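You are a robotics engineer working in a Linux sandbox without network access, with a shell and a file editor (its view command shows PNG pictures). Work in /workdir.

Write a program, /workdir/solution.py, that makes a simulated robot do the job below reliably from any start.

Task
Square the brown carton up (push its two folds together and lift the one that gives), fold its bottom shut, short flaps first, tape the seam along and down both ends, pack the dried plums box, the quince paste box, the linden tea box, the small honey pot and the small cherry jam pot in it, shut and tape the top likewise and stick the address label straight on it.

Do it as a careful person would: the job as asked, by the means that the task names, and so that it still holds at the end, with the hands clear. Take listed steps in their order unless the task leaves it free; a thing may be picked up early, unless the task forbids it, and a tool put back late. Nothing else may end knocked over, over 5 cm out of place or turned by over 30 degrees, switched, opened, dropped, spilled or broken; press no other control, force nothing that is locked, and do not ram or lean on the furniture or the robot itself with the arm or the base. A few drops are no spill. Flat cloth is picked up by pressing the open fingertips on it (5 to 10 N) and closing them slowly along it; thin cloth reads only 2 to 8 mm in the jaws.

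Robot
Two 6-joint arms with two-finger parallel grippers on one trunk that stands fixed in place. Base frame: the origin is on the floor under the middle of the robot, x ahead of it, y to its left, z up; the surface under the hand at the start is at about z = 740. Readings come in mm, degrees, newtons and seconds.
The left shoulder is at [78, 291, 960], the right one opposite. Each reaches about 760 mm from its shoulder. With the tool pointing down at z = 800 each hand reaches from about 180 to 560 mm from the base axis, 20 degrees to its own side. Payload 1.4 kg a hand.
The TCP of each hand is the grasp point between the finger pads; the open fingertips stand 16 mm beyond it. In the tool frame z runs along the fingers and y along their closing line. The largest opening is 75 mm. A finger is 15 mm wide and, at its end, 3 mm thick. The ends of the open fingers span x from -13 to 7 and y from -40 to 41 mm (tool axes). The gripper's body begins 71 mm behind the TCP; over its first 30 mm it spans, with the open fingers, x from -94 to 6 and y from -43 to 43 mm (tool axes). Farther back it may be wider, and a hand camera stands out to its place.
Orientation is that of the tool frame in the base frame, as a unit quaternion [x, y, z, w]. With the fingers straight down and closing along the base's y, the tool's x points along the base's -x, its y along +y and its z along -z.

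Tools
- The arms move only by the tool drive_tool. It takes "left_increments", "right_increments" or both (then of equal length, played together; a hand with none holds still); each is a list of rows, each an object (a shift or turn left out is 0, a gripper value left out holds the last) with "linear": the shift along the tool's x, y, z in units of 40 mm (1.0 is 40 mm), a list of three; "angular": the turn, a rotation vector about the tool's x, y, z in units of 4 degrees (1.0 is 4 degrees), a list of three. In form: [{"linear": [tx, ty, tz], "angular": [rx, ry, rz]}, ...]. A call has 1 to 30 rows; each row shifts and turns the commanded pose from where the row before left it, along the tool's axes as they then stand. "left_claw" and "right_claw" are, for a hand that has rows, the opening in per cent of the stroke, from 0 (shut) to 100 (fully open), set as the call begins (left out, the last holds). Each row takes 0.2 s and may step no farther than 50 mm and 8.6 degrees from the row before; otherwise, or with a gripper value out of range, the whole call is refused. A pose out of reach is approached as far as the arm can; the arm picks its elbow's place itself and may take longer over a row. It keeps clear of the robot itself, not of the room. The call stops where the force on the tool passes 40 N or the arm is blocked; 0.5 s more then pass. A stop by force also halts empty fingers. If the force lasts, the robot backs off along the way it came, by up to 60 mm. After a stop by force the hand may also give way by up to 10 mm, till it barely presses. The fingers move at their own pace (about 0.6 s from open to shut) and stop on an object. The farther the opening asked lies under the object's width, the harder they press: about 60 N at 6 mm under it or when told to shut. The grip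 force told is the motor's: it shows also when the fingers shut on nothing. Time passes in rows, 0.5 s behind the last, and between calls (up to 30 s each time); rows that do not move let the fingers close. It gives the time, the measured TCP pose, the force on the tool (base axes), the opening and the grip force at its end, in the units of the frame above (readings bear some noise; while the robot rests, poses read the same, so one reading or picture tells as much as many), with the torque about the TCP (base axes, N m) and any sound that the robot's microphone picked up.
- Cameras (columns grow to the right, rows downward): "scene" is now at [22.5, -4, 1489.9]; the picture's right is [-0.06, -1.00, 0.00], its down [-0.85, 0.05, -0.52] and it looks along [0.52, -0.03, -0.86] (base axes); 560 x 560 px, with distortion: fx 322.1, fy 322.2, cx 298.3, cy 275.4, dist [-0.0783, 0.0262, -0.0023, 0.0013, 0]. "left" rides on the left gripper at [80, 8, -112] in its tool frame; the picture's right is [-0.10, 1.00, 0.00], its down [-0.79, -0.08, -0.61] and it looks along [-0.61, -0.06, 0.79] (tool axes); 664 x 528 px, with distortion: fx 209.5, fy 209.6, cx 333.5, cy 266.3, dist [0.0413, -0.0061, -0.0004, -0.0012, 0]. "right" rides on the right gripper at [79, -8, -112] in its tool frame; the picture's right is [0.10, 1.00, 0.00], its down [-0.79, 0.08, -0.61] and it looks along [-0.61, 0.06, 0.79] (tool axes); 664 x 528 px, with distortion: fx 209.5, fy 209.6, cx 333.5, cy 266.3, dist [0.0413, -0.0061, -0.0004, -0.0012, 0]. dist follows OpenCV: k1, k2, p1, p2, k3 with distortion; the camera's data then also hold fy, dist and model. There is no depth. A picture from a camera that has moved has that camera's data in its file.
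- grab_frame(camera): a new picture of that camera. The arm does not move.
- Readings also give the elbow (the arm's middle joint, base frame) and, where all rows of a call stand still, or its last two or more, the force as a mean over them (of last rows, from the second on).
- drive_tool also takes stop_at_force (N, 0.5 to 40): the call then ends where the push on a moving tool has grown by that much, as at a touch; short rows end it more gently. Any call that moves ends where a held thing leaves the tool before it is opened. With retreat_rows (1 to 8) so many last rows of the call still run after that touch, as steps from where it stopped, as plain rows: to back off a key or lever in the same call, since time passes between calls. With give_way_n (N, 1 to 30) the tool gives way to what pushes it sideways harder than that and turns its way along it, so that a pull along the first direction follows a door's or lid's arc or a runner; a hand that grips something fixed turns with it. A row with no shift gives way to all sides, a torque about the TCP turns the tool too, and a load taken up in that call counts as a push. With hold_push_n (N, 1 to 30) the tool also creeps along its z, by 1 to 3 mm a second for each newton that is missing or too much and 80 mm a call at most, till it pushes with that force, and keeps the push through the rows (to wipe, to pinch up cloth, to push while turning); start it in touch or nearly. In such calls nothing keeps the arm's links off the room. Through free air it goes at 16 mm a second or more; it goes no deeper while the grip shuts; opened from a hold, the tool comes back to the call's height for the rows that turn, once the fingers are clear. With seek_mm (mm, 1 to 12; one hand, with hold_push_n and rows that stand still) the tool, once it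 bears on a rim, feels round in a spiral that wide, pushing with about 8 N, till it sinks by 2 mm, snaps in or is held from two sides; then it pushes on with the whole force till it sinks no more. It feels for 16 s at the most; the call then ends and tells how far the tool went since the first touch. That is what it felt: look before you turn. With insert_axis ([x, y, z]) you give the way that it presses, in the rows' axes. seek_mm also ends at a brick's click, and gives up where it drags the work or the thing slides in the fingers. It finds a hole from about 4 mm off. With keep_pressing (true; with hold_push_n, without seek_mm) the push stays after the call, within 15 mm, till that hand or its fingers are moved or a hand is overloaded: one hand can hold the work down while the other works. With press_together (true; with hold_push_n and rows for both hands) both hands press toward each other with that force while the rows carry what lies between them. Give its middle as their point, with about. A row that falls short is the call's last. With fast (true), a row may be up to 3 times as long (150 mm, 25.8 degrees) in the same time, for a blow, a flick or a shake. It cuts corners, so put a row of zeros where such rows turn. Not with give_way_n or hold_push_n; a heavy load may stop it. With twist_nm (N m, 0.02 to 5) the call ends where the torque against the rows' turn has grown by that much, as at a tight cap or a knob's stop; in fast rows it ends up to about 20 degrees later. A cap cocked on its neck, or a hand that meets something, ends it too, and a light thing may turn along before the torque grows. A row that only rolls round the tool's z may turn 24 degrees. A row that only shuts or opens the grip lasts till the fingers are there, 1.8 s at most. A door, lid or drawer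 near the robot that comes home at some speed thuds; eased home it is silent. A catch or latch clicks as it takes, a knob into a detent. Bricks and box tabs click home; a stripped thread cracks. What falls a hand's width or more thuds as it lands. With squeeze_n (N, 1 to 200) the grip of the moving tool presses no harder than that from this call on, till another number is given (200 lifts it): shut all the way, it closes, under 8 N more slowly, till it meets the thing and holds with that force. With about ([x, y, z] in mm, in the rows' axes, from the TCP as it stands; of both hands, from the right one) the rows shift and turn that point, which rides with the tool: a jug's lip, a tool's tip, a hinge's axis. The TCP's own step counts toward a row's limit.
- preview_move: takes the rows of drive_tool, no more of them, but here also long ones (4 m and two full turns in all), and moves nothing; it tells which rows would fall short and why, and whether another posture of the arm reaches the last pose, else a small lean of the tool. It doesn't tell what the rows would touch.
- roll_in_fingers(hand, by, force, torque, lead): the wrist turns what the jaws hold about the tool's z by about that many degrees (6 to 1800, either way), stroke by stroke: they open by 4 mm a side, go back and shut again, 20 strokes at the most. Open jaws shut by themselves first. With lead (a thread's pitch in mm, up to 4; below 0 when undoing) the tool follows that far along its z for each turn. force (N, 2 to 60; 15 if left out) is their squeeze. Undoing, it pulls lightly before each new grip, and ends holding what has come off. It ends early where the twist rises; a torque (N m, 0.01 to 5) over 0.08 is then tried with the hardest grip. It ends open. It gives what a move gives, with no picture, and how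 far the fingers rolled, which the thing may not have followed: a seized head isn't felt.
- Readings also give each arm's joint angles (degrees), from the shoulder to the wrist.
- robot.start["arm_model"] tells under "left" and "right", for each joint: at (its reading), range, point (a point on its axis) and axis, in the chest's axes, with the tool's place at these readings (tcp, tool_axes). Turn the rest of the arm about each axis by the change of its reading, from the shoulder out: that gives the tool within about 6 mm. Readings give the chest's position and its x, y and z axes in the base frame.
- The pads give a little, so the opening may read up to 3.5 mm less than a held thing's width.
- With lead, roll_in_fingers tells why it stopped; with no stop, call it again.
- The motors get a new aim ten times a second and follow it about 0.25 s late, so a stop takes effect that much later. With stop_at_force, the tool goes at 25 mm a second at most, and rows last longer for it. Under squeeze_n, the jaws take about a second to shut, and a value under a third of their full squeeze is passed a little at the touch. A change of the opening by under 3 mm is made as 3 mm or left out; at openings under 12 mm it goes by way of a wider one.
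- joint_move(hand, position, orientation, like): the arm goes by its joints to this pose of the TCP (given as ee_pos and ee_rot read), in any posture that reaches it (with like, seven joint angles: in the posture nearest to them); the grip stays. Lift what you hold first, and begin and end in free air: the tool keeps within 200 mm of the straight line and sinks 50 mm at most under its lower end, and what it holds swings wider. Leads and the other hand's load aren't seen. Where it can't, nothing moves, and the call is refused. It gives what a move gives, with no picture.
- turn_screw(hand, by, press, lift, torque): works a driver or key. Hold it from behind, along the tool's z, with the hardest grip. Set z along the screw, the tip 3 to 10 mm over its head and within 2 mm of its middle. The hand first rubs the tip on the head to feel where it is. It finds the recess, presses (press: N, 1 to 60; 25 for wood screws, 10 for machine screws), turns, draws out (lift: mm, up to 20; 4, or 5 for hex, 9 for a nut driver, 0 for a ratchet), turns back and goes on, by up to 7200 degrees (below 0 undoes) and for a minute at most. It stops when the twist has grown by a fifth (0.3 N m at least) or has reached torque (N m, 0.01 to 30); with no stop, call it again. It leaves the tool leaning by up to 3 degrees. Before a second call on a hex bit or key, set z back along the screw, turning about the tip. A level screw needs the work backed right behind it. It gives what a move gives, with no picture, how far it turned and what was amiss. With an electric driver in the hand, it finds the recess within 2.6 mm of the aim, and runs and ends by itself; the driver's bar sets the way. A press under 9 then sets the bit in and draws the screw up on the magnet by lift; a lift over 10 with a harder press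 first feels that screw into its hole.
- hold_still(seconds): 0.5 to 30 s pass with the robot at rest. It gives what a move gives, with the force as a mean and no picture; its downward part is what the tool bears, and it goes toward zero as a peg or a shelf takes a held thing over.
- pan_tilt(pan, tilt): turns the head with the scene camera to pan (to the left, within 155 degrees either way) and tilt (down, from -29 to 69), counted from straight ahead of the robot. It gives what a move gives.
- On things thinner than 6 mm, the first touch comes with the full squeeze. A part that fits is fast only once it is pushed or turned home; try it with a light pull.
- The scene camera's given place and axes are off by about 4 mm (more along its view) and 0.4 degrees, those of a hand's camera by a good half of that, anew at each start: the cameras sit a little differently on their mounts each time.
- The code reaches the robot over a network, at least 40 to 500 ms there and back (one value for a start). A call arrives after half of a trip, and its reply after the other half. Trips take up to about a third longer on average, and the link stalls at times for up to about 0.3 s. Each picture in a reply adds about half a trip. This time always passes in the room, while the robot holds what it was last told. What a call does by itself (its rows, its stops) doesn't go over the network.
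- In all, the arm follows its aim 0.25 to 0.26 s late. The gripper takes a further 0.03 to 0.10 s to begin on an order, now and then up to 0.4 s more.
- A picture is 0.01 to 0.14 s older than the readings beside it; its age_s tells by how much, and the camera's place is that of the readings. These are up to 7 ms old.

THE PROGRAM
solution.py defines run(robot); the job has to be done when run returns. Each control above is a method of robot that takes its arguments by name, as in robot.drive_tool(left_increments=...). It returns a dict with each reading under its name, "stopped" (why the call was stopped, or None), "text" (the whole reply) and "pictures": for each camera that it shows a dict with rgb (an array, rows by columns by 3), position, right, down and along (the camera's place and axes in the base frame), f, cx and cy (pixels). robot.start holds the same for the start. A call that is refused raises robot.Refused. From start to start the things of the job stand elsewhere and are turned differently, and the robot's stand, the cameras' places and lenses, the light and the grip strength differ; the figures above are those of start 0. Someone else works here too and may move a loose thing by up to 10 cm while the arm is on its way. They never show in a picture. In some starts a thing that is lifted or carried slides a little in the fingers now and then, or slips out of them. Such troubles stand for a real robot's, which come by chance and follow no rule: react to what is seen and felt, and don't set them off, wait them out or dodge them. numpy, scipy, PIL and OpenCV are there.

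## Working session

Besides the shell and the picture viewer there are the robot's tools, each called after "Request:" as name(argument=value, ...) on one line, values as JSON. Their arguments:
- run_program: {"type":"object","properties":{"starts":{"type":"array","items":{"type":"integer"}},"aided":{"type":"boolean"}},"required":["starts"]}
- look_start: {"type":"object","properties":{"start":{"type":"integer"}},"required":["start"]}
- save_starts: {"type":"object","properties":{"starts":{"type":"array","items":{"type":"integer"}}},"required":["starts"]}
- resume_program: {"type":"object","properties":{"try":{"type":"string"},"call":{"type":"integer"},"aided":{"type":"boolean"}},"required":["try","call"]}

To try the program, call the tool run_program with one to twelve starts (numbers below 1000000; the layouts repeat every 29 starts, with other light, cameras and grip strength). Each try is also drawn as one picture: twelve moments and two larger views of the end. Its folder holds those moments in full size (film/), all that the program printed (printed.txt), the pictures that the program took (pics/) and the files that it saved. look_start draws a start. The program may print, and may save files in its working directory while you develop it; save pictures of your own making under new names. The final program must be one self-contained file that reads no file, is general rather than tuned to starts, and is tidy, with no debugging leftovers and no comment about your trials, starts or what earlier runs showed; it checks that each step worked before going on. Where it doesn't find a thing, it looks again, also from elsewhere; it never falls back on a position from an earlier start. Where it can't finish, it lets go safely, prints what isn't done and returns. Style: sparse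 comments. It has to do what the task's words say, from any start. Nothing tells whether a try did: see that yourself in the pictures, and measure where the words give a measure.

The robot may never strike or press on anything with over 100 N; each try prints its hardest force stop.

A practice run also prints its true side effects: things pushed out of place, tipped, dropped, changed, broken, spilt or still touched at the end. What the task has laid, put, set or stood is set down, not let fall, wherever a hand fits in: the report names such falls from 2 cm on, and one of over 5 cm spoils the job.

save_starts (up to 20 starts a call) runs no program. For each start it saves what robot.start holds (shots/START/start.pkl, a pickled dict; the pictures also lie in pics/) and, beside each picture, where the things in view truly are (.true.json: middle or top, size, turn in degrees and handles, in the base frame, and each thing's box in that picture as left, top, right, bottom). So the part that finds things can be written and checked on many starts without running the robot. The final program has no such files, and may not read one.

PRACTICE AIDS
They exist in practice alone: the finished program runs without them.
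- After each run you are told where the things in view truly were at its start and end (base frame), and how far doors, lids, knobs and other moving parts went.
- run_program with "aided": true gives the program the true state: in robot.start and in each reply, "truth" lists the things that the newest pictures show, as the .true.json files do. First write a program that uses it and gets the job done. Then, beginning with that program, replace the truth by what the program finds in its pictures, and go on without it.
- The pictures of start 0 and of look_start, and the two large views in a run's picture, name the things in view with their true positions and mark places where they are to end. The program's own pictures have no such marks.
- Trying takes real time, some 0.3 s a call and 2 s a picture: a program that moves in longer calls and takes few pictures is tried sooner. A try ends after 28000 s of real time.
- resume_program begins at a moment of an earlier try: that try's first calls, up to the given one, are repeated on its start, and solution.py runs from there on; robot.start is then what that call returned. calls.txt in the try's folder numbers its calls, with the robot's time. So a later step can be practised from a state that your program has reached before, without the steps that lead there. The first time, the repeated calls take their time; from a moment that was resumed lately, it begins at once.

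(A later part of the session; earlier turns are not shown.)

```bash
cd /workdir; cat src/d_view.py
```

```text
from c_carton import *


# ---------------------------------------------------------------- pictures

# hue, its spread, weakest and strongest colouring, darkest and lightest
TINTS = {'card': (-24, 24, .24, 1, -2.2, 1), 'red': (3, 16, .65, 9, -2.5, 1), 'orange': (-38, 14, .55, 9, -2, 1),
         'yellow': (-62, 20, .48, 9, -2, 1), 'purple': (50, 22, .42, 9, -2.2, .1), 'green': (-122, 32, .17, 9, -2, .1),
         'white': (30, 55, .09, .3, .12, 9), 'slate': (78, 30, .17, .7, -2.6, -.45), 'table': (0, 999, -1, .1, -.7, .5)}


class View:
    """A picture with its camera's true pose. Colours are log ratios to the table's green: red/green, blue/green, green."""

    def __init__(self, picture, pose, balls=(), green=None):
        self.pose, self.tints = pose, {}
        self.focal, self.middle = np.array([picture['f'], picture['fy']]), np.array([picture['cx'], picture['cy']])
        self.dist = np.array(picture['dist'], float)
        self.rgb = cv2.GaussianBlur(np.asarray(picture['rgb'], np.float32), (0, 0), .6) + 6
        self.clear = np.ones(self.rgb.shape[:2], np.float32)
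        self.hide(balls)
        red, mid, blue = np.log(self.rgb).transpose(2, 0, 1)
        colour = np.dstack([red - mid, blue - mid, mid])
        spots = grid(np.arange(380, 700, 8), np.arange(-500, 500, 8), TABLE)
        seen = self.at(colour, spots)[self.at(self.clear, spots, 0) > .9]
        seen = seen[(seen[:, 0] < 0) & (seen[:, 1] < 0) & (seen[:, :2].sum(1) < -.16) & (seen[:, 2] > 3.9)]
        self.green = np.median(seen, 0) if green is None or len(seen) > 600 else green
        self.colour = (colour - self.green).astype(np.float32)

    def hide(self, balls):
        ring = np.radians(np.arange(0, 360, 30))
        for *centre, radius in balls:
            ray = centre - self.pose[:3, 3]
            if ray @ self.pose[:3, 2] > radius + np.linalg.norm(ray) * .35:
                across = pointing(ray, self.pose[:3, 1] + .1)[:, :2] * (radius + 3 + np.linalg.norm(ray) / 60)
                self.fill(self.clear, centre + np.c_[np.cos(ring), np.sin(ring)] @ across.T, 0)

    def fill(self, layer, points, value=1):
        corners = np.clip(self.project(points), -3000, 3000) * 16
        cv2.fillConvexPoly(layer, cv2.convexHull(corners.astype(np.int32)), value, shift=4)

    def project(self, points, pose=None):
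        pose = self.pose if pose is None else pose
        v = (np.asarray(points, float) - pose[:3, 3]) @ pose[:3, :3]
        x, y = np.moveaxis(v[..., :2] / np.maximum(v[..., 2:], 1e-3), -1, 0)
        k1, k2, p1, p2, k3 = self.dist
        r = np.minimum(x * x + y * y, 5)
        bent = np.stack([x * k + 2 * p1 * x * y + p2 * (r + 2 * x * x), y * k + 2 * p2 * x * y + p1 * (r + 2 * y * y)], -1)
        return bent * self.focal + self.middle

    def read(self, layer, pixels, outside=np.nan):
        flat = np.clip(pixels, -9, 9999).astype(np.float32).reshape(-1, 2)
        rows = np.pad(flat, ((0, 1024 - len(flat) % 1024), (0, 0))).reshape(-1, 1024, 2)
        values = cv2.remap(layer, rows, None, cv2.INTER_LINEAR, borderValue=(outside,) * 4)
        return values.reshape(-1, *layer.shape[2:])[:len(flat)].reshape(*pixels.shape[:-1], *layer.shape[2:])

    def at(self, layer, points, outside=np.nan):
        return self.read(layer, self.project(points), outside)

    def ground(self, pixels, height=TABLE):
        lens = np.array([[self.focal[0], 0, self.middle[0]], [0, self.focal[1], self.middle[1]], [0, 0, 1]])
        flat = cv2.undistortPoints(np.reshape(pixels, (-1, 1, 2)).astype(float), lens, self.dist)[:, 0]
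        rays = np.c_[flat, np.ones(len(flat))] @ self.pose[:3, :3].T
        return self.pose[:3, 3] + rays * ((height - self.pose[2, 3]) / np.minimum(rays[:, 2], -1e-3))[:, None]

    def tint(self, name):
        """For each pixel, from 0 to 1, whether it has this colour."""
        if name == 'any':
            return 1 - self.tint('table')
        if name not in self.tints:
            hue, spread, weakest, strongest, darkest, lightest = TINTS[name]
            red, blue, light = self.colour.transpose(2, 0, 1)
            strength, off = np.hypot(red, blue), np.abs(wrap(np.degrees(np.arctan2(blue, red)) - hue))
            tests = (spread - off) / 8, (strength - weakest) / .06, (strongest - strength) / .06, (light - darkest) / .2, (lightest - light) / .2
            self.tints[name] = np.clip(np.min(tests, 0) + .5, 0, 1).astype(np.float32)
        return self.tints[name]

    def cover(self, blocks):
        layer = np.zeros_like(self.clear)
        for pose, half in blocks:
            self.fill(layer, apply(pose, HULL * half))
        return layer


HULL = grid(*[[-1, 0, 1]] * 3).reshape(-1, 3)


# ---------------------------------------------------------------- fitting blocks to pictures

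def struck(blocks, eye, targets, depth):
    """Whether the rays from the eye toward the targets meet a block within so many times their length."""
    hit = np.zeros(len(targets), bool)
    for pose, half in blocks:
        axes = np.linalg.inv(pose[:3, :3]).T
        start, rays = (eye - pose[:3, 3]) @ axes, (targets - eye) @ axes + 1e-9
        ends = np.array([-half - start, half - start])[:, None] / rays
        enter, leave = ends.min(0).max(1), ends.max(0).min(1)
        hit |= (enter < leave) & (enter < depth) & (leave > 0)
    return hit


def outline(blocks, eye, step):
    """Points on the blocks' visible contours: place, direction, outward normal, block, and whether only background lies beyond."""
    rows = []
    for index, (pose, half) in enumerate(blocks):
        seen = np.linalg.solve(pose[:3, :3], eye - pose[:3, 3])
        for k, a, b in itertools.product(np.flatnonzero(half > 4), (-1, 1), (-1, 1)):
            i, j = (k + 1) % 3, (k + 2) % 3
            if (a * seen[i] > half[i]) != (b * seen[j] > half[j]):
                count = max(1, int(2 * half[k] / step))
                corner = a * half[i] * pose[:3, i] + b * half[j] * pose[:3, j]
                normal = unit(np.cross(pose[:3, k], pose[:3, 3] + corner - eye))
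                normal *= np.sign(normal @ (a * pose[:3, i] + b * pose[:3, j]))
                places = pose[:3, 3] + corner + np.outer((np.arange(count) + .5) / count * 2 - 1, half[k] * pose[:3, k])
                rows.append(np.c_[places, np.tile([*pose[:3, k], *normal, index], (count, 1))])
    rows = np.vstack(rows)
    rows = rows[~struck(blocks, eye, rows[:, :3] + rows[:, 6:9] * .4, 1.008)]
    places, normals = rows[:, :3], rows[:, 6:9]
    free = ~np.any([struck(blocks, eye, places + normals * out, np.inf) for out in (.4, 4, 8)], 0)
    return places, rows[:, 3:6], normals, rows[:, 9].astype(int), free


def stretched(blocks):
    return np.array([pose * np.r_[half, 1] for pose, half in blocks])


def find_edges(view, blocks, tint, reach, step=8, inner=False):
    """Looks across the contours for the picture's edges. Returns block, place in it, pixel and normal of each, and the share found."""
    places, along, out, owner, free = outline(blocks, view.pose[:3, 3], step)
    pixels = view.project(places)
    normals = (view.project(places + along) - pixels) @ [[0, 1], [-1, 0]]
    normals /= np.linalg.norm(normals, axis=1, keepdims=True) + 1e-9
    normals *= np.sign(((view.project(places + out) - pixels) * normals).sum(1, keepdims=True))
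    shifts = np.arange(-reach - 2.5, reach + 2.6, .5)
    spots = pixels[:, None] + shifts[:, None] * normals[:, None]
    member, rgb = view.read(view.tint(tint), spots, 0), view.read(view.rgb, spots, 0)
    clear = ndimage.minimum_filter1d(view.read(view.clear, spots, 0), 11)[:, 5:-5] > .9
    change = rgb[:, 6:-4] - rgb[:, 4:-6]
    inside, beyond = np.maximum(member[:, :-10], member[:, 2:-8]), member[:, 10:]
    contrast = np.linalg.norm(change, axis=-1)
    rim = (inside > .5) & (beyond < .5)
    hue = np.linalg.norm(change - change.mean(-1, keepdims=True), axis=-1)
    strength = np.where(free[:, None], rim * (hue + contrast * .1) * 4, inner * (inside > .5) * contrast) * clear
    best = (strength * (1 - .3 * (shifts[5:-5] / reach) ** 2)).argmax(1)
    top = strength[np.arange(len(best)), best]
    weights = np.clip(strength - top[:, None] * .6, 0, None) * (np.abs(np.arange(strength.shape[1]) - best[:, None]) <= 3)
    pixels = pixels + normals * (weights @ shifts[5:-5] / (weights.sum(1) + 1e-9))[:, None]
    visible = clear[:, int(2 * reach)] & ((places - view.pose[:3, 3]) @ view.pose[:3, 2] > 20)
    found = (top > 8) & visible
    local = np.einsum('nij,nj->ni', np.linalg.inv(stretched(blocks))[owner, :3], np.c_[places, np.ones(len(places))])
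    return owner[found], local[found], pixels[found], normals[found], (found & free).sum() / ((visible & free).sum() + 3)


def fit(views, model, guess, spread, tint, reaches=(10, 6, 4, 3, 2), cameras=None, worth=40, **options):
    """Adjusts the values from which model makes blocks (and cameras the views' poses). Also gives the share of the outline that matches."""
    guess = np.array(guess, float)
    values, spread = guess.copy(), np.broadcast_to(spread, guess.shape)

    def errors(values):
        poses = stretched(model(values))
        parts = []
        for view, camera, (owner, local, pixels, normals, _) in zip(views, cameras(values) if cameras else [None] * len(views), edges):
            places = np.einsum('nij,nj->ni', poses[owner, :3, :3], local) + poses[owner, :3, 3]
            parts.append(((view.project(places, camera) - pixels) * normals).sum(1))
        return np.concatenate(parts)

    for reach in reaches:
        edges = [find_edges(view, model(values), tint, reach, **options) for view in views]
        counts = [len(found[0]) for found in edges]
        trust = np.repeat(np.minimum(1, worth / (np.array(counts) + 1)), counts) / max(.7, reach / 4) ** 2
        error = errors(values)
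        slopes = np.transpose([errors(values + step) - error for step in np.diag(spread / 100)]) * 100
        change, pull = np.zeros(len(values)), (values - guess) / spread
        for scale in (.6, .35, .25):
            weighted = slopes.T * trust / (1 + ((error + slopes @ change) / max(.7, reach * scale)) ** 2) ** 2
            change = -np.linalg.solve(weighted @ slopes + np.eye(len(values)), weighted @ error + pull)
        values = values + change * spread
        for view, camera in zip(views, cameras(values) if cameras else ()):
            view.pose = camera
    close = np.mean(np.abs(errors(values)) < 1.5) if sum(counts) else 0
    return values, close * np.mean([found[-1] for found in edges])


def misses(view, blocks, tint):
    """How many points of the contours have no edge in the picture."""
    places, _, out, _, free = outline(blocks, view.pose[:3, 3], 6)
    pixels = view.project(places)
    normals = view.project(places + out) - pixels
    spots = pixels[:, None] + np.arange(-3, 4)[:, None] * (normals / (np.linalg.norm(normals, axis=1, keepdims=True) + 1e-9))[:, None]
    member, light = view.read(view.tint(tint), spots, 0), view.read(view.colour, spots, 0)[..., 2]
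    step = np.abs(light[:, 3:-1] - light[:, 1:-3]).max(1)
    edge = member[:, :2].max(1) * np.where(free, 1 - member[:, -1], np.minimum(step / .25, 1))
    return (1 - edge) @ (view.read(view.clear, spots, 0).min(1) > .9)


def search(view, blocks, tint, middle, spread, step, yaws, beyond=None):
    """The best (match, x, y, yaw) on a grid for blocks on the table: the colour just inside their outline and not just outside."""
    offsets = np.arange(-spread, spread + 1, step)
    shifts, best = grid(offsets, offsets, 0).reshape(-1, 1, 3), (-1, 0, 0, 0)
    member, other = view.tint(tint), view.tint(beyond) if beyond else 1 - view.tint(tint)
    for yaw in yaws:
        places, _, out, _, free = outline(moved(stand(*middle, yaw), blocks), view.pose[:3, 3], max(6, step))
        inner, outer = (view.project(places[free] + out[free] * side * max(4, step * .8) + shifts) for side in (-1, 1))
        clear = view.read(view.clear, inner, 0) * view.read(view.clear, outer, 0)
        match = (view.read(member, inner, 0) * view.read(other, outer, 0) * clear).sum(1) / (.8 * clear.sum(1) + .2 * free.sum() + 1)
        best = max(best, (match.max(), *(middle + shifts[match.argmax(), 0, :2]), yaw))
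    return best


def patches(view, tint, least, height, region=None):
    """Middles of the colour's patches of at least so many square mm, on the plane at that height; the largest first."""
    mask = ((view.tint(tint) * view.clear > .5) * (1 if region is None else region)).astype(np.uint8)
    found = []
    for contour in cv2.findContours(cv2.morphologyEx(mask, cv2.MORPH_CLOSE, np.ones((3, 3))), cv2.RETR_EXTERNAL, cv2.CHAIN_APPROX_NONE)[0]:
        hull = cv2.convexHull(view.ground(contour, height)[:, :2].astype(np.float32))
        moments = cv2.moments(hull)
        if moments['m00'] > least:
            found.append((moments['m00'], np.array([moments['m10'], moments['m01']]) / moments['m00'], hull[:, 0]))
    return sorted(found, key=lambda patch: -patch[0])
```

```bash
cd /workdir; cat src/e_eyes.py
```

```text
from d_view import *


# ---------------------------------------------------------------- the things

def drum(x, y, radius, low, high):
    return [block(frame([x, y, (low + high) / 2], turn(Z, yaw)), [1.96 * radius, .53 * radius, high - low]) for yaw in range(0, 180, 30)]


class Thing:
    """Something that stands on the table. It is known by marks, blocks of one colour, and maybe by spots of another colour."""

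    def __init__(self, name, tint, marks, body, yaws, second=None, weight=.8, middle=(0, 0, 20)):
        self.name, self.tint, self.marks, self.body, self.yaws, self.second = name, tint, marks, body, yaws, second
        self.size, self.weight, self.middle, self.round = body[0][1] * 2, weight, np.array(middle, float), len(yaws) == 1
        self.sign = second[0] if tint == 'any' else tint
        self.pose = self.doubted = self.set_aside = None


def packet(name, tint, length, width, height):
    body = [cuboid([-length / 2, -width / 2, 0], [length / 2, width / 2, height])]
    ring = [[x * (length / 2 - 1), y * (width / 2 - 1), height / 2] for x, y in itertools.product(np.linspace(-1, 1, 5), repeat=2) if max(abs(x), abs(y)) == 1]
    return Thing(name, 'any', body, body, range(0, 180, 10), (tint, ring))


def pot(name, lid):
    ring = level(np.arange(0, 360, 20)) * 24 + Z * 40
    return Thing(name, 'white', drum(0, 0, 19, 42.5, 43.5), [cuboid([-25, -25, 0], [25, 25, 43])], [0], (lid, ring))


def all_things():
    """The goods come in the order of packing."""
    around = range(0, 360, 8)
    return (Thing('tape gun', 'red', [cuboid([-88, -10, 14.5], [40, 9, 43.5]), *drum(100, 26, 36.5, 53, 54)],
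                  [cuboid([-88, -12, 14], [50, 12, 44]), cuboid([50, -24, 0], [150, 76, 56]), cuboid([150, -45, 0], [219, 5, 58])], around,
                  weight=4.5, middle=(76, 14, 34)),
            Thing('address label', 'white', [cuboid([-57, -38, 74.8], [57, 38, 75.2])],
                  [cuboid([-40, -60, 0], [86, 60, 75]), cuboid([-57, -38, 70], [0, 38, 75])], around,
                  ('slate', grid([45, 65, 75], [-50, -44, 44, 50], 73).reshape(-1, 3))),
            packet('dried plums box', 'purple', 85, 52, 36), packet('linden tea box', 'green', 75, 50, 40),
            pot('honey pot', 'yellow'), pot('cherry jam pot', 'red'), packet('quince paste box', 'yellow', 75, 48, 28))


LEAFLET = [block(frame(axes=turn(Y, 28)) @ frame([1, 0, 149]), [2, 420, 298])]
LOOK_UP = unit([0, -.37, 1])      # the middle of what the fingers leave clear of a hand camera's picture
ATTITUDES = np.concatenate([turn(level(way), lean) @ DOWN @ turn(Z, np.arange(0, 360, 15))
                            for lean in range(0, 85, 12) for way in np.arange(0, 360, 360 / max(1, round(lean / 2.6)))])
PARKED = np.array([-60., -10, 85, 78, 90, 0])


# ---------------------------------------------------------------- looking

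def diverse(postures, start, count):
    """Some of the postures that differ most, in an order that is short to go through."""
    scaled, picked = postures / [20, 20, 25, 25, 20, 50], []
    for _ in range(min(count, len(postures))):
        picked.append(np.linalg.norm(scaled[:, None] - scaled[picked], axis=-1).min(1).argmax() if picked else
                      np.abs(scaled - scaled.mean(0)).sum(1).argmin())
    while picked:
        start = postures[picked.pop(np.abs(postures[picked] - start).max(1).argmin())]
        yield start


class Eyes(Mover):
    def __init__(self, robot):
        super().__init__(robot)
        self.greens, self.head, self.head_error, self.table, self.leaflet = {}, None, np.zeros(6), None, None
        self.scene = None, None
        self.gun, self.label, *self.goods = all_things()
        self.base, self.opening, self.box, self.sealed = None, 2, None, False
        self.angles, self.seen = dict.fromkeys(FLAPS, 0.), dict.fromkeys(FLAPS, 0.)

    def look(self, camera='scene'):
        if camera != 'scene':
            self.wait(.5)
        elif self.scene[0] is self.reply:
            return self.scene[1]
        picture = self.robot.grab_frame(camera=camera)['pictures'][camera]
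        balls = [arm.balls(arm.q)[0] for arm in self.arms.values() if arm.side != camera]
        if camera == 'scene':
            pose = nudge(camera_pose(picture), self.head_error)
        else:
            arm = self.arms[camera]
            pose, hand = arm.pose @ arm.lens, np.vstack([hand_balls(arm.width), arm.load])
            hand = hand[np.linalg.norm(hand[:, :3] - arm.lens[:3, 3], axis=1) > 70]
            balls.append(np.c_[apply(arm.pose, hand[:, :3]), hand[:, 3]])
        view = View(picture, pose, np.vstack(balls), self.greens.get(camera))
        self.greens[camera] = view.green
        if camera == 'scene':
            self.scene = self.reply, view
        return view

    def seek(self, name, finder, hands=True):
        """Hands pictures to the finder until it finds something: with the head turned this way and that, then from the hands."""
        for pan, tilt in (0, 56), (14, 52), (-14, 60):
            if (pan, tilt) != self.head:
                self.take(self.robot.pan_tilt(pan=pan, tilt=tilt))
                self.head = pan, tilt
            found = finder(self.look())
            if found is not None:
                return found
        for y in (400, -400, 150, -150) if hands else ():
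            arm = self.left if y > 0 else self.right
            for q in diverse(self.outlooks(arm, [self.table[0][0, 3] - 120, y, TABLE], 330, 450), arm.aim, 2):
                self.travel(arm, q)
                found = finder(self.look(arm.side))
                if found is not None:
                    return found
        raise Trouble('%s is not in view' % name)

    def park(self, *arms):
        for arm in arms or sorted(self.arms.values(), key=lambda arm: -arm.goal[2, 3]):
            arm.busy = False
            if np.abs(arm.aim - PARKED).max() > 3:
                self.travel(arm, PARKED, pace=8)

    def outlooks(self, arm, target, near=260, far=400, scatter=(30, 50, 0)):
        """Joint angles from which the hand's camera has a clear look at a place."""
        axes = ATTITUDES[ATTITUDES[:, 2, 2] < -.5]
        axes = axes[self.dice.integers(len(axes), size=3000)]
        sight = axes @ arm.lens[:3, :3] @ LOOK_UP
        eyes = target + self.dice.normal(size=(3000, 3)) * scatter - sight * self.dice.uniform(near, far, (3000, 1))
        q, reach = arm.joints(tip_at(eyes, axes, arm.lens[:3, 3]))
        q = q[(reach > 8) & (sight[:, 2] < -.65)][:500]
        return q[self.room(arm, q, 35) > 0] if len(q) else q

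    def find_flat(self, view):
        found = []
        for _, middle, _ in patches(view, 'card', 50000, TABLE + 8, self.tabletop(view)):
            _, *guess = search(view, FLAT_FOOT, 'card', middle, 100, 12.5, range(0, 180, 4))
            for yaw in 0, 180:
                values, share = fit([view], lambda v: moved(stand(*v), FLAT), np.add(guess, [0, 0, yaw]), [30, 30, 10], 'card', (8, 5, 3, 2))
                slots = apply(stand(*values), grid([-110, -95, -80, -65, 65, 80, 95, 110], 35 + np.arange(-9, 10), 12))
                light = np.nanmean(view.at(view.colour, slots)[..., 2], 0)
                found.append((share + np.median(light) - light[5:-5].min(), stand(*values)))
        score, pose = max(found, key=lambda f: f[0], default=(0, None))
        return pose if score > .6 else None

    def tabletop(self, view, margin=0):
        return view.cover([(self.table[0], self.table[1] + [margin, margin, 0])])

    def find_table(self, view):
        spots = grid(np.arange(100, 1200, 5), np.arange(-900, 900, 5), TABLE)
        top = (view.at(view.tint('table') * view.clear, spots, 0) > .5).astype(np.uint8)
        top = cv2.morphologyEx(top, cv2.MORPH_OPEN, np.ones((13, 13)))
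        parts = ndimage.label(top)[0]
        points = spots[(np.bincount(parts.ravel())[parts] > 1500) & (top > 0)][:, :2]
        if len(points) < 8000:
            return None
        middle, size, yaw = cv2.minAreaRect(points.astype(np.float32))
        size = size if abs(wrap(yaw, 180)) < 45 else size[::-1]
        self.table = block(stand(*middle, wrap(yaw, 90)), [*size, 1])
        self.blocks['table'] = [block(self.table[0] @ frame(-Z * 50), [*size, 100])]
        return True

    def find_leaflet(self, view):
        lower = [(LEAFLET[0][0] @ frame([0, 0, -99]), np.array([1, 210, 50]))]
        middle = apply(self.table[0], [80, 0, 0])[:2]
        _, *guess = max(search(view, lower, 'white', middle + [0, y], 140, 14, range(-24, 25, 4), 'table') for y in (-140, 140))
        values, share = fit([view], lambda v: moved(stand(*v), LEAFLET), guess, [10, 10, 3], 'white', (4, 3, 2))
        if share < .25:
            return None
        self.leaflet = stand(*values)
        self.blocks['leaflet'] = moved(self.leaflet, [(LEAFLET[0][0] @ frame([30, 0, 0]), LEAFLET[0][1] + [30, 0, 0])])
        return True

    def match(self, view, thing, middle, spread):
        """How well the thing matches the view at the best pose near a place, and that pose."""
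        def second(pose):
            return view.at(view.tint(thing.second[0]), apply(pose, thing.second[1]), 0).mean() if thing.second else 1

        score, *guess = search(view, thing.marks, thing.tint, middle, spread, max(3, spread / 5), thing.yaws)
        values, share = fit([view], lambda v: moved(stand(*v), thing.marks), guess, [6, 6, 6], thing.tint, (4, 3, 2), step=5)
        pose = max((stand(*values) @ frame(axes=turn(Z, yaw)) for yaw in (0, 180)), key=second)
        score = search(view, thing.marks, thing.tint, pose[:2, 3], 0, 1, [spot(pose)[2]])[0]
        return (score + share) / 2 * min(1, second(pose) * 4), pose

    def find(self, view, thing):
        """The thing's pose, near its last place or anywhere on the table."""
        if thing.pose is not None:
            score, pose = self.match(view, thing, thing.pose[:2, 3], 15)
            if score > .55:
                return pose
        taken = [b for name, blocks in self.blocks.items() if name not in (thing.name, 'table', 'leaflet', 'things') for b in blocks]
        region = self.tabletop(view, 20) * (1 - view.cover(moved(self.leaflet, LEAFLET)))
        area = thing.marks[0][1][:2].prod() * 4 * (3 if thing.round else 1)
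        height = TABLE + thing.marks[0][0][2, 3] + thing.marks[0][1][2] / 2
        tries = [self.match(view, thing, middle, 90 if thing is self.gun else 20)
                 for size, middle, _ in patches(view, thing.sign, area * .3, height, region)[:9] if size < area * 5]
        tries = [(score, pose) for score, pose in tries if all(box_distance(np.r_[apply(pose, thing.middle), 0], *b) > 0 for b in taken)]
        score, pose = max(tries, key=lambda t: t[0], default=(0, None))
        return pose if score > .45 else None

    def place(self, thing, pose):
        thing.pose = pose
        self.blocks[thing.name] = [] if pose is None else moved(pose, thing.body)

    def see(self, *things):
        """Brings the places of things up to date, from one picture where it can."""
        self.park()
        view = self.look()
        for thing in things:
            pose = self.find(view, thing)
            self.place(thing, self.seek('the ' + thing.name, lambda other: self.find(other, thing)) if pose is None else pose)

    def confirm(self, arm, thing):
        """A last look with the hand that is about to take the thing."""
        score, pose = self.match(self.look(arm.side), thing, thing.pose[:2, 3], 12)
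        step = spot(pose) - spot(thing.pose)
        step[2] = 0 if thing.round else wrap(step[2], 180)
        if score > .45 and abs(step[2]) < 12:
            self.place(thing, stand(*(spot(thing.pose) + step)))
        elif thing.doubted is None or np.linalg.norm(thing.doubted - thing.pose[:2, 3]) > 10:
            thing.doubted = thing.pose[:2, 3]
            raise Trouble('the %s is not where it was' % thing.name)

    def locate(self, model, guesses, spread, tint='card'):
        """The values of a model of the carton, x, y and yaw first, that fit the picture best; the first guess is the likeliest."""
        def refine(view, values):
            for inner, reaches in (False, (12, 8, 5)), (True, (5, 3, 2)):
                values, share = fit([view], model, values, spread, tint, reaches, inner=inner, worth=80)
            return misses(view, model(values), tint), share, values

        def finder(view):
            fits = []
            for guess in np.array(guesses, float):
                found = refine(view, guess)
                if found[1] < .75:
                    shape = moved(inverse(stand(*guess[:3])), model(guess))
                    _, *place = search(view, shape, tint, guess[:2], 132, 12, guess[2] + np.arange(-42, 43, 7))
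                    found = max(found, refine(view, np.r_[place, guess[3:]]), key=lambda f: f[1])
                if found[1] > .55:
                    fits.append((found[0] + 6 * bool(fits), found[2]))
            return min(fits, key=lambda f: f[0], default=(0, None))[1]

        self.park()
        return self.seek('the carton', finder, hands=False)

    def see_tube(self):
        """The lying carton: where its lower wall is, and how far it is open."""
        guesses = [[*spot(self.base), angle] for angle in sorted({self.opening, 3, 25, 50, 90}, key=lambda a: abs(a - self.opening))]
        *place, self.opening = self.locate(lambda v: tube(stand(*v[:3]), v[3]), guesses, [20, 20, 8, 12])
        self.base = stand(*place)
        if self.opening < 8:
            self.base, self.opening = self.seek('the flat carton', self.find_flat) @ LOWER_WALL, 2
        self.blocks['carton'] = tube(self.base, self.opening)

    def see_box(self):
        """The standing carton and its flaps; one that was to be folded may have stayed as it was."""
        def model(values):
            box = stand(*values[:3], height)
            box[:3, 1] += box[:3, 0] * np.radians(values[3])
            if self.sealed:
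                return solid(box)
            return panels(box, dict(zip(FLAPS, values[4:]))) + [block(box @ frame(-Z * 49), [226, 156, 6])] * int(height < ON_FLAPS)

        height, changed = self.box[2, 3], [flap for flap in FLAPS if abs(self.angles[flap] - self.seen[flap]) > 20]
        options = itertools.product(*[(self.angles[flap], self.seen[flap])[:1 + (flap in changed and not self.sealed)] for flap in FLAPS])
        values = self.locate(model, [[*spot(self.box), 0, *angles] for angles in options], [20, 20, 8, 1.5, 10, 10, 10, 10])
        self.note(stand(*values[:3], height), dict(zip(FLAPS, values[4:])))
        self.seen = dict(self.angles)

    def note(self, box, angles=()):
        self.box = box
        self.angles.update(angles)
        self.blocks['carton'] = solid(box, FLAP * np.cos(np.radians(np.clip(min(self.angles.values()), 0, 90))))

    def calibrate(self, views, readings, flat):
        """Fits the arms' and cameras' errors to views of the flat carton: the scene camera's, then each hand's at its joint readings."""
        arms = list(self.arms.values())
        lenses, head = [arm.lens for arm in arms], views[0].pose

        def cameras(values):
            self.head_error, poses = values[3:9], [nudge(head, values[3:9])]
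            for arm, lens, (offset, mount, base) in zip(arms, lenses, values[9:].reshape(2, 3, 6)):
                arm.offset, arm.lens = offset, lens @ nudge(np.eye(4), mount)
                place, astray = arm.nominal([[5, 20, 100, 60, 90, 5] + offset * k for k in (0, 1)])[:, :3, 3]
                arm.base = nudge(frame(place), base) @ frame(-astray)
                poses += list(arm.forward(readings[arm] + arm.slack(readings[arm])) @ arm.lens)
            return poses

        spread = np.r_[20, 20, 5, 4, 4, 5, .4, .4, .4, np.tile([.5, .8, .6, 3.5, 2, 4, 2.5, 2.5, 3, .25, .25, .25, 3, 3, 3, .25, .8, .3], 2)]
        values, share = fit(views, lambda v: moved(stand(*v[:3]), FLAT), np.r_[spot(flat), np.zeros(42)], spread, 'card',
                            (45, 30, 20, 12, 8, 5, 4, 3), cameras, worth=25, step=12)
        cameras(values if share > .6 else values * 0)
        for arm in arms:
            arm.aim = arm.q
        return stand(*values[:3]) if share > .6 else None

    def survey(self):
        """Finds the table and calibrates on the flat carton."""
        self.blocks['things'] = [cuboid([150, -700, TABLE], [900, 700, TABLE + 80])]
        self.blocks['leaflet'] = [block(frame([560, 0, TABLE], turn(Y, 35)) @ frame([50, 0, 170]), [100, 900, 340])]
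        self.park()
        self.seek('the table', lambda view: self.find_table(view) and self.find_leaflet(view), hands=False)
        for _ in range(3):
            flat, views, readings = self.seek('the flat carton', self.find_flat, hands=False), [], {}
            for arm in self.arms.values():
                for q in diverse(self.outlooks(arm, flat[:3, 3]), arm.aim, 9):
                    self.travel(arm, q, pace=8)
                    views.append(self.look(arm.side))
                    readings.setdefault(arm, []).append(arm.read_q)
                self.park(arm)
            views.insert(0, self.look())
            again = self.find_flat(views[0])
            if again is not None and np.abs(gap(flat, again)).max() < 5:
                flat = self.calibrate(views, {arm: np.array(q) for arm, q in readings.items()}, again)
                if flat is not None:
                    self.base = flat @ LOWER_WALL
                    self.blocks['carton'] = tube(self.base, self.opening)
                    self.see(self.gun, self.label, *sorted(self.goods, key=lambda thing: thing.round))
                    del self.blocks['things']
                    return True
        raise Trouble('the cameras do not agree on the flat carton')
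```

```bash
cd /workdir; cat src/f_plan.py src/g_hands.py
```

```text
from e_eyes import *


# ---------------------------------------------------------------- planning

ROOMY, GOOD = 22, 11      # room, roughly in mm to spare
EASY, UNEASE = np.array([0, 30, 90, 20, 90, 0]), np.array([0, .005, .005, .01, .015, .005])
CELL, ORIGIN = 4, np.array([0, -900])
CHART = grid(np.arange(0, 1100, CELL), np.arange(-900, 900, CELL), TABLE, 0)


def around(wish, reach=(150, 180, 30)):
    """Places (x, y, yaw) about a wished one, and their costs."""
    offsets = ways(*[np.arange(-r, r + 1, step) for r, step in zip(reach, (15, 15, 6))]).T
    return wish + offsets, np.linalg.norm(offsets * [1, 1, 2.5], axis=1)


def screen(point, normal, thick=16):
    """An upright partition that keeps two hands apart."""
    return block(frame(point + Z * 200, turn(Z, heading(normal))), [thick, 420, 600])


def blend(axes, marks, values):
    return Slerp(marks, Rotation.from_matrix(axes))(np.clip(values, marks[0], marks[-1])).as_matrix()


class Planner(Eyes):
    def clearance(self, arm, q, near, ignore, excuse):
        """The hand works close to the near blocks, and may touch them with what lies within excuse of its tip. Near balls are the other arm."""
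        balls = arm.balls(q)
        away = np.linalg.norm((hand_balls(arm.width)[:, :3] - TIP)[:, ::2], axis=1)
        spare = np.r_[np.full(LINK_BALLS, 4), np.interp(away, [0, 80], [16, 6]), np.full(len(arm.load), 24)]
        excused = spare + np.pad(99 * (away < excuse), (LINK_BALLS, len(arm.load)))
        room = [self.room(arm, q, 10, (*ignore, 'table'), alone=not self.other(arm).busy) + 10, (box_distance(balls, *self.blocks['table'][0]) + spare).min(-1)]
        room += [(box_distance(balls, *b) + excused).min(-1) if isinstance(b, tuple) else ball_distance(balls, b) - 22 for b in near]
        return np.min(room, 0)

    def pick(self, arm, stages, cost=0., ignore=('carton',), excuse=10, **state):
        """The room of the best way through some stages, and its index. A stage is (a tool pose for each way, what is near)."""
        q, reach = arm.joints(np.reshape(np.broadcast_arrays(*[poses for poses, _ in stages]), (len(stages), -1, 4, 4)))
        room = np.minimum(reach.min(0) * 1.5, ROOMY) - 99 * (np.abs(np.diff(q, axis=0)).max((0, 2), initial=0) > 100)
        cost = cost + np.abs(q - EASY).mean(0) @ UNEASE

        def loss(ways):
            return (ROOMY - room[ways]) ** 2 / 20 + cost[ways]

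        order = np.argsort(loss(slice(None)))
        best, least = order[0], np.inf
        with arm.as_if(**state):
            for some in np.split(order[room[order] > -2][:700], range(8, 700, 50)):
                for row, (_, near) in zip(q, stages):
                    some = some[loss(some) < least]
                    if len(some):
                        room[some] = np.minimum(room[some], self.clearance(arm, row[some], near, ignore, excuse))
                if len(some) and loss(some).min() < least:
                    best, least = some[loss(some).argmin()], loss(some).min()
        return room[best], best

    def stroke(self, arm, keys):
        """Room and tool axes for the closed tip at each key (a place, what is near), turning as little as it can."""
        layers, total = [], 0
        for place, near in keys:
            q, reach = arm.joints(tip_at(place, ATTITUDES))
            some = np.flatnonzero((reach > 1) & (ATTITUDES[:, 2, 2] < -.45))
            if not len(some):
                return -99, None
            with arm.as_if(width=0):
                room = np.minimum(np.minimum(reach[some] * 1.5, ROOMY), self.clearance(arm, q[some], near, ('carton',), 10))
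            kept = np.argsort(2 * np.abs(q[some] - EASY) @ UNEASE - room)[:400]
            some, room, before = some[kept], room[kept], None
            if layers:
                change = np.linalg.norm((q[some, None] - layers[-1][1]) * [1, 1, 1, 1, 1, .6], axis=-1)
                steps = total + (change / 15) ** 2
                before, total = steps.argmin(1), steps.min(1)
            total = total + (ROOMY - room) ** 2 / 10
            layers.append((some, q[some], before, room))
        index, axes, least = total.argmin(), [], ROOMY
        for some, _, before, room in layers[::-1]:
            axes.insert(0, ATTITUDES[some[index]])
            least, index = min(least, room[index]), None if before is None else before[index]
        return least, np.array(axes)

    def balls_at(self, arm, poses, **state):
        with arm.as_if(**state):
            return arm.balls(arm.joints(poses)[0])

    def gauge(self, body, ignore, overhang, reserved=()):
        """A function that tells how far a body, stood at places (x, y, yaw), keeps from other things and from the table's edge."""
        blocks = [b for name, blocks in self.blocks.items() if name not in (*ignore, 'table') for b in blocks] + list(reserved)
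        pose, half = self.table
        chart = overhang - box_distance(CHART, pose, half + Z * 999)
        for pose, half in blocks:
            chart = np.minimum(chart, box_distance(CHART + [0, 0, max(0, pose[2, 3] - half[2] - TABLE), 0], pose, half))
        points = np.vstack([apply(pose, ways(*[np.linspace(-h, h, int(h / 14) + 2) for h in half[:2]], [0]).T) for pose, half in body])

        def leeway(places):
            x, y, yaw = np.reshape(places, (-1, 3)).T
            spots = np.c_[x, y][:, None] + points[:, :2] @ turn(Z, -yaw)[:, :2, :2]
            cells = np.clip(np.rint((spots - ORIGIN) / CELL).astype(int), 0, np.array(chart.shape) - 1)
            return chart[cells[..., 0], cells[..., 1]].min(1)

        return leeway

    def site(self, leeway, places, cost, judge, tries=50):
        """The cheapest free place where the judge finds good room, or else the roomiest: its room and its pose."""
        free = leeway(places)
        places = places[free > 4][np.argsort((cost + 3 * np.clip(30 - free, 0, None))[free > 4])]
        best = (-99, None)
        for count in range(tries):
            if not len(places) or best[0] >= GOOD - count * 4 / tries:
                break
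            room = judge(stand(*places[0]))
            best = max(best, (room, stand(*places[0])), key=lambda b: b[0])
            places = places[np.linalg.norm((places - places[0]) * [1, 1, 2.5], axis=1) > np.clip((GOOD - room) * 2.5, 20, 60)]
        return best

    def way(self, leeway, start, end):
        """Places along a free way from one pose to another, in short steps."""
        start, end = spot(start), spot(end)
        end[2] = start[2] + wrap(end[2] - start[2])
        vias = start + (end - start) * self.dice.uniform(size=(600, 3)) + self.dice.normal(size=(600, 3)) * [50, 50, 8]
        vias[0] = (start + end) / 2
        lengths = np.linalg.norm(np.array([vias - start, vias - end]) * [1, 1, 2.5], axis=-1)
        least, best = np.minimum(leeway([start, end]) - 1, 10), (-np.inf, None)
        for i in np.argsort(lengths.sum(0)):
            steps = (lengths[:, i] // 7 + 2).astype(int)
            places = np.vstack([np.linspace(start, vias[i], steps[0]), np.linspace(vias[i], end, steps[1])[1:]])
            spare = (leeway(places) - np.minimum(10, np.minimum(least[0] + np.arange(len(places)), least[1] + np.arange(len(places))[::-1]))).min()
            best = max(best, (spare, places), key=lambda b: b[0])
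            if spare >= 0:
                break
        if best[0] < -14:
            raise Trouble('no free way for the carton')
        return best[1]
from f_plan import *


# ---------------------------------------------------------------- taking, putting and sliding things

STAND_OFF, PINCH_WIDTH = 55, 30


def grasps(thing):
    """Tool poses in the thing's frame as the fingers arrive and once they have turned it square, and their costs."""
    if thing.weight > 2:
        along, lean = ways((12, 0, -12), (35, 28, 42, 20))
        poses = frame(xyz(along, 0, 26), turn(Y, -lean) @ DOWN)
        return poses, poses, np.abs(along - 12) * .3 + np.abs(lean - 35) * .1
    yaw, lean, sway, twist = ways(range(0, 360, 15 if thing.round else 180), range(0, 51, 10), (0, -8, 8, -16, 16), [0] if thing.round else (0, -12, 12, -24, 24))
    place, pad = Z * (thing.size[2] - 9), [-3, 0, 3]
    arriving = tip_at(place, turn(Z, yaw + twist) @ turn(Y, -lean) @ turn(X, sway) @ DOWN, pad)
    return arriving, tip_at(place, turn(Z, yaw) @ turn(Y, -lean) @ DOWN, pad), np.abs(lean - 10) * .08 + np.abs(sway) * .3 + np.abs(twist) * .25


def pinches(ends_only=False):
    """Pinches of a long flap, in its frame: at its ends, and from above."""
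    end, slant, flip, radius = ways((-1, 1), range(40, 111, 10), (0, 180), (58, 46))
    ends = frame(xyz(97 * end, 0, radius), turn(Y, slant * end) @ DOWN @ turn(Z, flip))
    along, slant, flip = ways((0, -45, 45), range(-45, 46, 15), (0, 180))
    return ends if ends_only else np.concatenate([frame(xyz(along, 0, 50), turn(Y, slant) @ DOWN @ turn(Z, flip)), ends])


def pressing(leans):
    """Tool axes that set the end of the fingers, which grips, on a level face."""
    yaw, lean, sway = ways(range(0, 360, 15), leans, (0, -12, 12))
    return turn(Z, yaw) @ turn(Y, -lean) @ turn(X, sway) @ DOWN, np.abs(lean) * .05 + np.abs(sway) * .15


def enough(room, what):
    if room < 0:
        raise Trouble('there is no room to ' + what)


class Hands(Planner):
    def __init__(self, robot):
        super().__init__(robot)
        self.reserved = []

    def arm_for(self, thing):
        return self.right if thing.round or thing is self.gun else self.left

    def reach(self, arm, pose, opening, mm=STAND_OFF, thing=None):
        """To a pose along the fingers; where it is a thing's, after a last look at that."""
        self.grip(arm, opening, squeeze_n=200)
        self.travel(arm, back(pose, mm), margin=8)
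        self.settle(arm)
        if thing:
            grasp = inverse(thing.pose) @ pose
            self.confirm(arm, thing)
            pose = thing.pose @ grasp
            self.slide(arm, back(pose, mm * .6))
        self.slide(arm, pose, mm=8)
        self.settle(arm)
        return pose

    def release(self, arm, opening, mm=STAND_OFF):
        self.grip(arm, opening, squeeze_n=200)
        arm.hold(None)
        self.slide(arm, back(arm.goal, mm))

    def lean_on(self, arm, first, last):
        """Changes the force with which the hand presses down, where it is."""
        self.push((arm, [arm.goal] * 4, np.outer(np.linspace(first, last, 5)[1:], -Z)))

    def plan_taking(self, thing, pose, tools, cost=0., ignore=()):
        stages = [(back(pose @ tools, mm), moved(pose, thing.body)) for mm in (STAND_OFF, 0)] + [(lifted(pose @ tools, 45), [])]
        return self.pick(self.arm_for(thing), stages, cost, (thing.name, *ignore), excuse=35, width=75 - 19 * (thing is self.gun))

    def choose_grasp(self, thing, tools, squared, cost=0.):
        room, way = self.plan_taking(thing, thing.pose, tools, cost)
        enough(room, 'take the ' + thing.name)
        return tools[way], squared[way]

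    def take_up(self, thing, tool, grasp):
        arm, gun = self.arm_for(thing), thing is self.gun
        pose = self.reach(arm, thing.pose @ tool, 56 if gun else 75, thing=thing)
        self.grip(arm, 0, squeeze_n=200 if gun else 15)
        self.wait(.5)
        arm.hold(thing, grasp)
        self.place(thing, None)
        self.check_held(arm, pose @ inverse(grasp))
        self.slide(arm, lifted(pose, 15), mm=4)
        self.slide(arm, lifted(pose, 45))
        self.check_held(arm, pose @ inverse(grasp))

    def check_held(self, arm, last=None):
        thing = arm.thing
        if not -7 < arm.width - thing.size[1] < 5:
            self.place(thing, stand(*spot(arm.pose @ inverse(arm.grasp) if last is None else last)))
            arm.hold(None)
            raise Trouble('the %s is not in the hand' % thing.name)

    def put_down(self, arm, pose):
        thing, tool = arm.thing, pose @ arm.grasp
        self.travel(arm, lifted(tool, 40), margin=10)
        self.check_held(arm)
        self.settle(arm)
        self.slide(arm, lifted(tool, 8), lifted(tool, -2), mm=5)
        arm.weight = 0
        self.push((arm, [tool] * 3))
        self.place(thing, pose)
        self.release(arm, min(75, arm.width + 24))

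    def free_site(self, thing, places, cost, needs, ignore=()):
        """A place where the thing can be set down and taken with each of some sets of grasps."""
        def judge(pose):
            return min(self.plan_taking(thing, pose, tools, ignore=ignore)[0] for tools in needs)

        arm = self.arm_for(thing)
        for tools in needs:
            if tools.ndim == 2:
                fits = np.minimum(*[arm.joints(lifted(stand(*places.T) @ tools, mm))[1] for mm in (0, 45)]) > 7
                places, cost = places[fits], cost[fits]
        leeway = self.gauge(thing.body, (thing.name, *ignore), 25 if thing is self.gun else -10, self.reserved)
        room, pose = self.site(leeway, places, cost, judge, 100)
        enough(room, 'set the %s down' % thing.name)
        return pose

    def drag(self, places, height, pairs, near):
        """Slides something along places, or as far as the hands can, with both tips pressing on it at one of the pairs of points."""
        axes, cost = pressing((-12, 0, 12, 24, 32))
        best = (-99,)
        for share, pair in itertools.product((1, .6, .35), pairs):
            poses = stand(*places[:max(2, int(len(places) * share))].T, height)
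            points = (poses[:, :3, :3] @ np.transpose(pair)).transpose(2, 0, 1) + poses[:, :3, 3]
            points = points[np.argsort(-points[..., 1].mean(1))]
            keys = np.linspace(0, len(poses) - 1, 4).astype(int)
            picks = [self.pick(arm, [(tip_at(own[k] + Z * up, axes), [screen(points[:, k].mean(0), points[0, k] - points[1, k]), *moved(poses[k], near)])
                                     for k, up in [(0, 30), *zip(keys, [0] * 4)]], cost, width=0) for arm, own in zip(self.arms.values(), points)]
            best = max(best, (min(picks)[0] + share * 4, points, [axes[way] for _, way in picks]), key=lambda b: b[0])
            if min(picks)[0] >= GOOD - 2:
                break
        enough(best[0] - 4, 'slide the carton')
        paths = [(arm, tip_at(own, way)) for arm, own, way in zip(self.arms.values(), *best[1:])]
        for arm, path in paths:
            self.grip(arm, 0)
            self.travel(arm, lifted(path[0], 30), margin=8)
            self.settle(arm)
        self.push(*[(arm, line(arm.goal, path[0], 6)) for arm, path in paths])
        self.push(*[(arm, [path[0]] * 3, np.outer([2, 5, 7], -Z)) for arm, path in paths])
        moves = []
        for arm, path in paths:
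            ahead = np.gradient(path[:, :3, 3], axis=0)
            moves.append((arm, path, ahead / (np.linalg.norm(ahead, axis=1, keepdims=True) + .5) * 3 - Z * 7))
        self.push(*moves)
        self.push(*[(arm, [path[-1]] * 3, np.outer([5, 2, 0], -Z)) for arm, path in paths])
        self.push(*[(arm, line(path[-1], lifted(path[-1], 30))) for arm, path in paths])
        return stand(*places[len(paths[0][1]) - 1])

    def pinch(self, arm, pose, opening=PINCH_WIDTH, mm=45):
        self.reach(arm, pose, opening, mm)
        if not 1.2 < self.grip(arm, 0) < 7:
            raise Trouble('the fingers have missed the flap')

    def carry(self, places):
        """Slides the open carton along places, or as far as a hand can, by one of its long flaps."""
        grips, best = pinches(), (-99,)
        for share, flap, arm in itertools.product((1, .6, .35), LONG_FLAPS[::-1], self.arms.values()):
            boxes = stand(*places[:max(2, int(len(places) * share))].T, self.box[2, 3])
            stages = [(back(flap_frame(boxes[k], flap, self.angles[flap]) @ grips, mm), panels(boxes[k], self.angles))
                      for k, mm in ((0, 45), (0, 0), (len(boxes) // 2, 0), (-1, 0), (-1, 45))]
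            room, way = self.pick(arm, stages, np.abs(grips[:, 0, 3]) * .03, width=20)
            best = max(best, (room + share * 4, arm, flap_frame(boxes, flap, self.angles[flap]) @ grips[way], boxes[-1]), key=lambda b: b[0])
            if room >= GOOD - 2:
                break
        room, arm, path, box = best
        enough(room - 4, 'move the carton')
        self.pinch(arm, path[0])
        self.push((arm, [*lifted(path, 2), path[-1]]))
        self.note(box)
        self.settle(arm, times=2)
        self.release(arm, PINCH_WIDTH, 45)

    def ready(self, plan, wish, reach=(150, 180, 30)):
        """Moves the standing carton till the plan has room, and gives the plan's details."""
        height, leeway = self.box[2, 3] - TABLE, self.gauge(FOOT, ['carton'], 15, self.reserved)
        for least in 9, 5, 3, 3, -99:
            room, *details = plan(self.box)
            fit = min(room, leeway(spot(self.box))[0] + 12)
            if fit >= least:
                break
            better, goal = self.site(leeway, *around(wish, reach), lambda pose: plan(lifted(pose, height))[0])
            if better < fit + 2:
                break
            places = self.way(self.gauge(FOOT, ['carton'], 30), self.box, goal)
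            if self.sealed:
                pairs = [[(x, y, 0), (-x, -y, 0)] for x, y in ((90, 0), (85, 45), (85, -45))]
                self.note(lifted(self.drag(places, self.box[2, 3] + OUTSIDE[2], pairs, [cuboid(-OUTSIDE - Z * OUTSIDE, OUTSIDE * [1, 1, 0])]), height))
            else:
                self.carry(places)
            self.see_box()
        enough(room, 'work on the carton')
        return details
```

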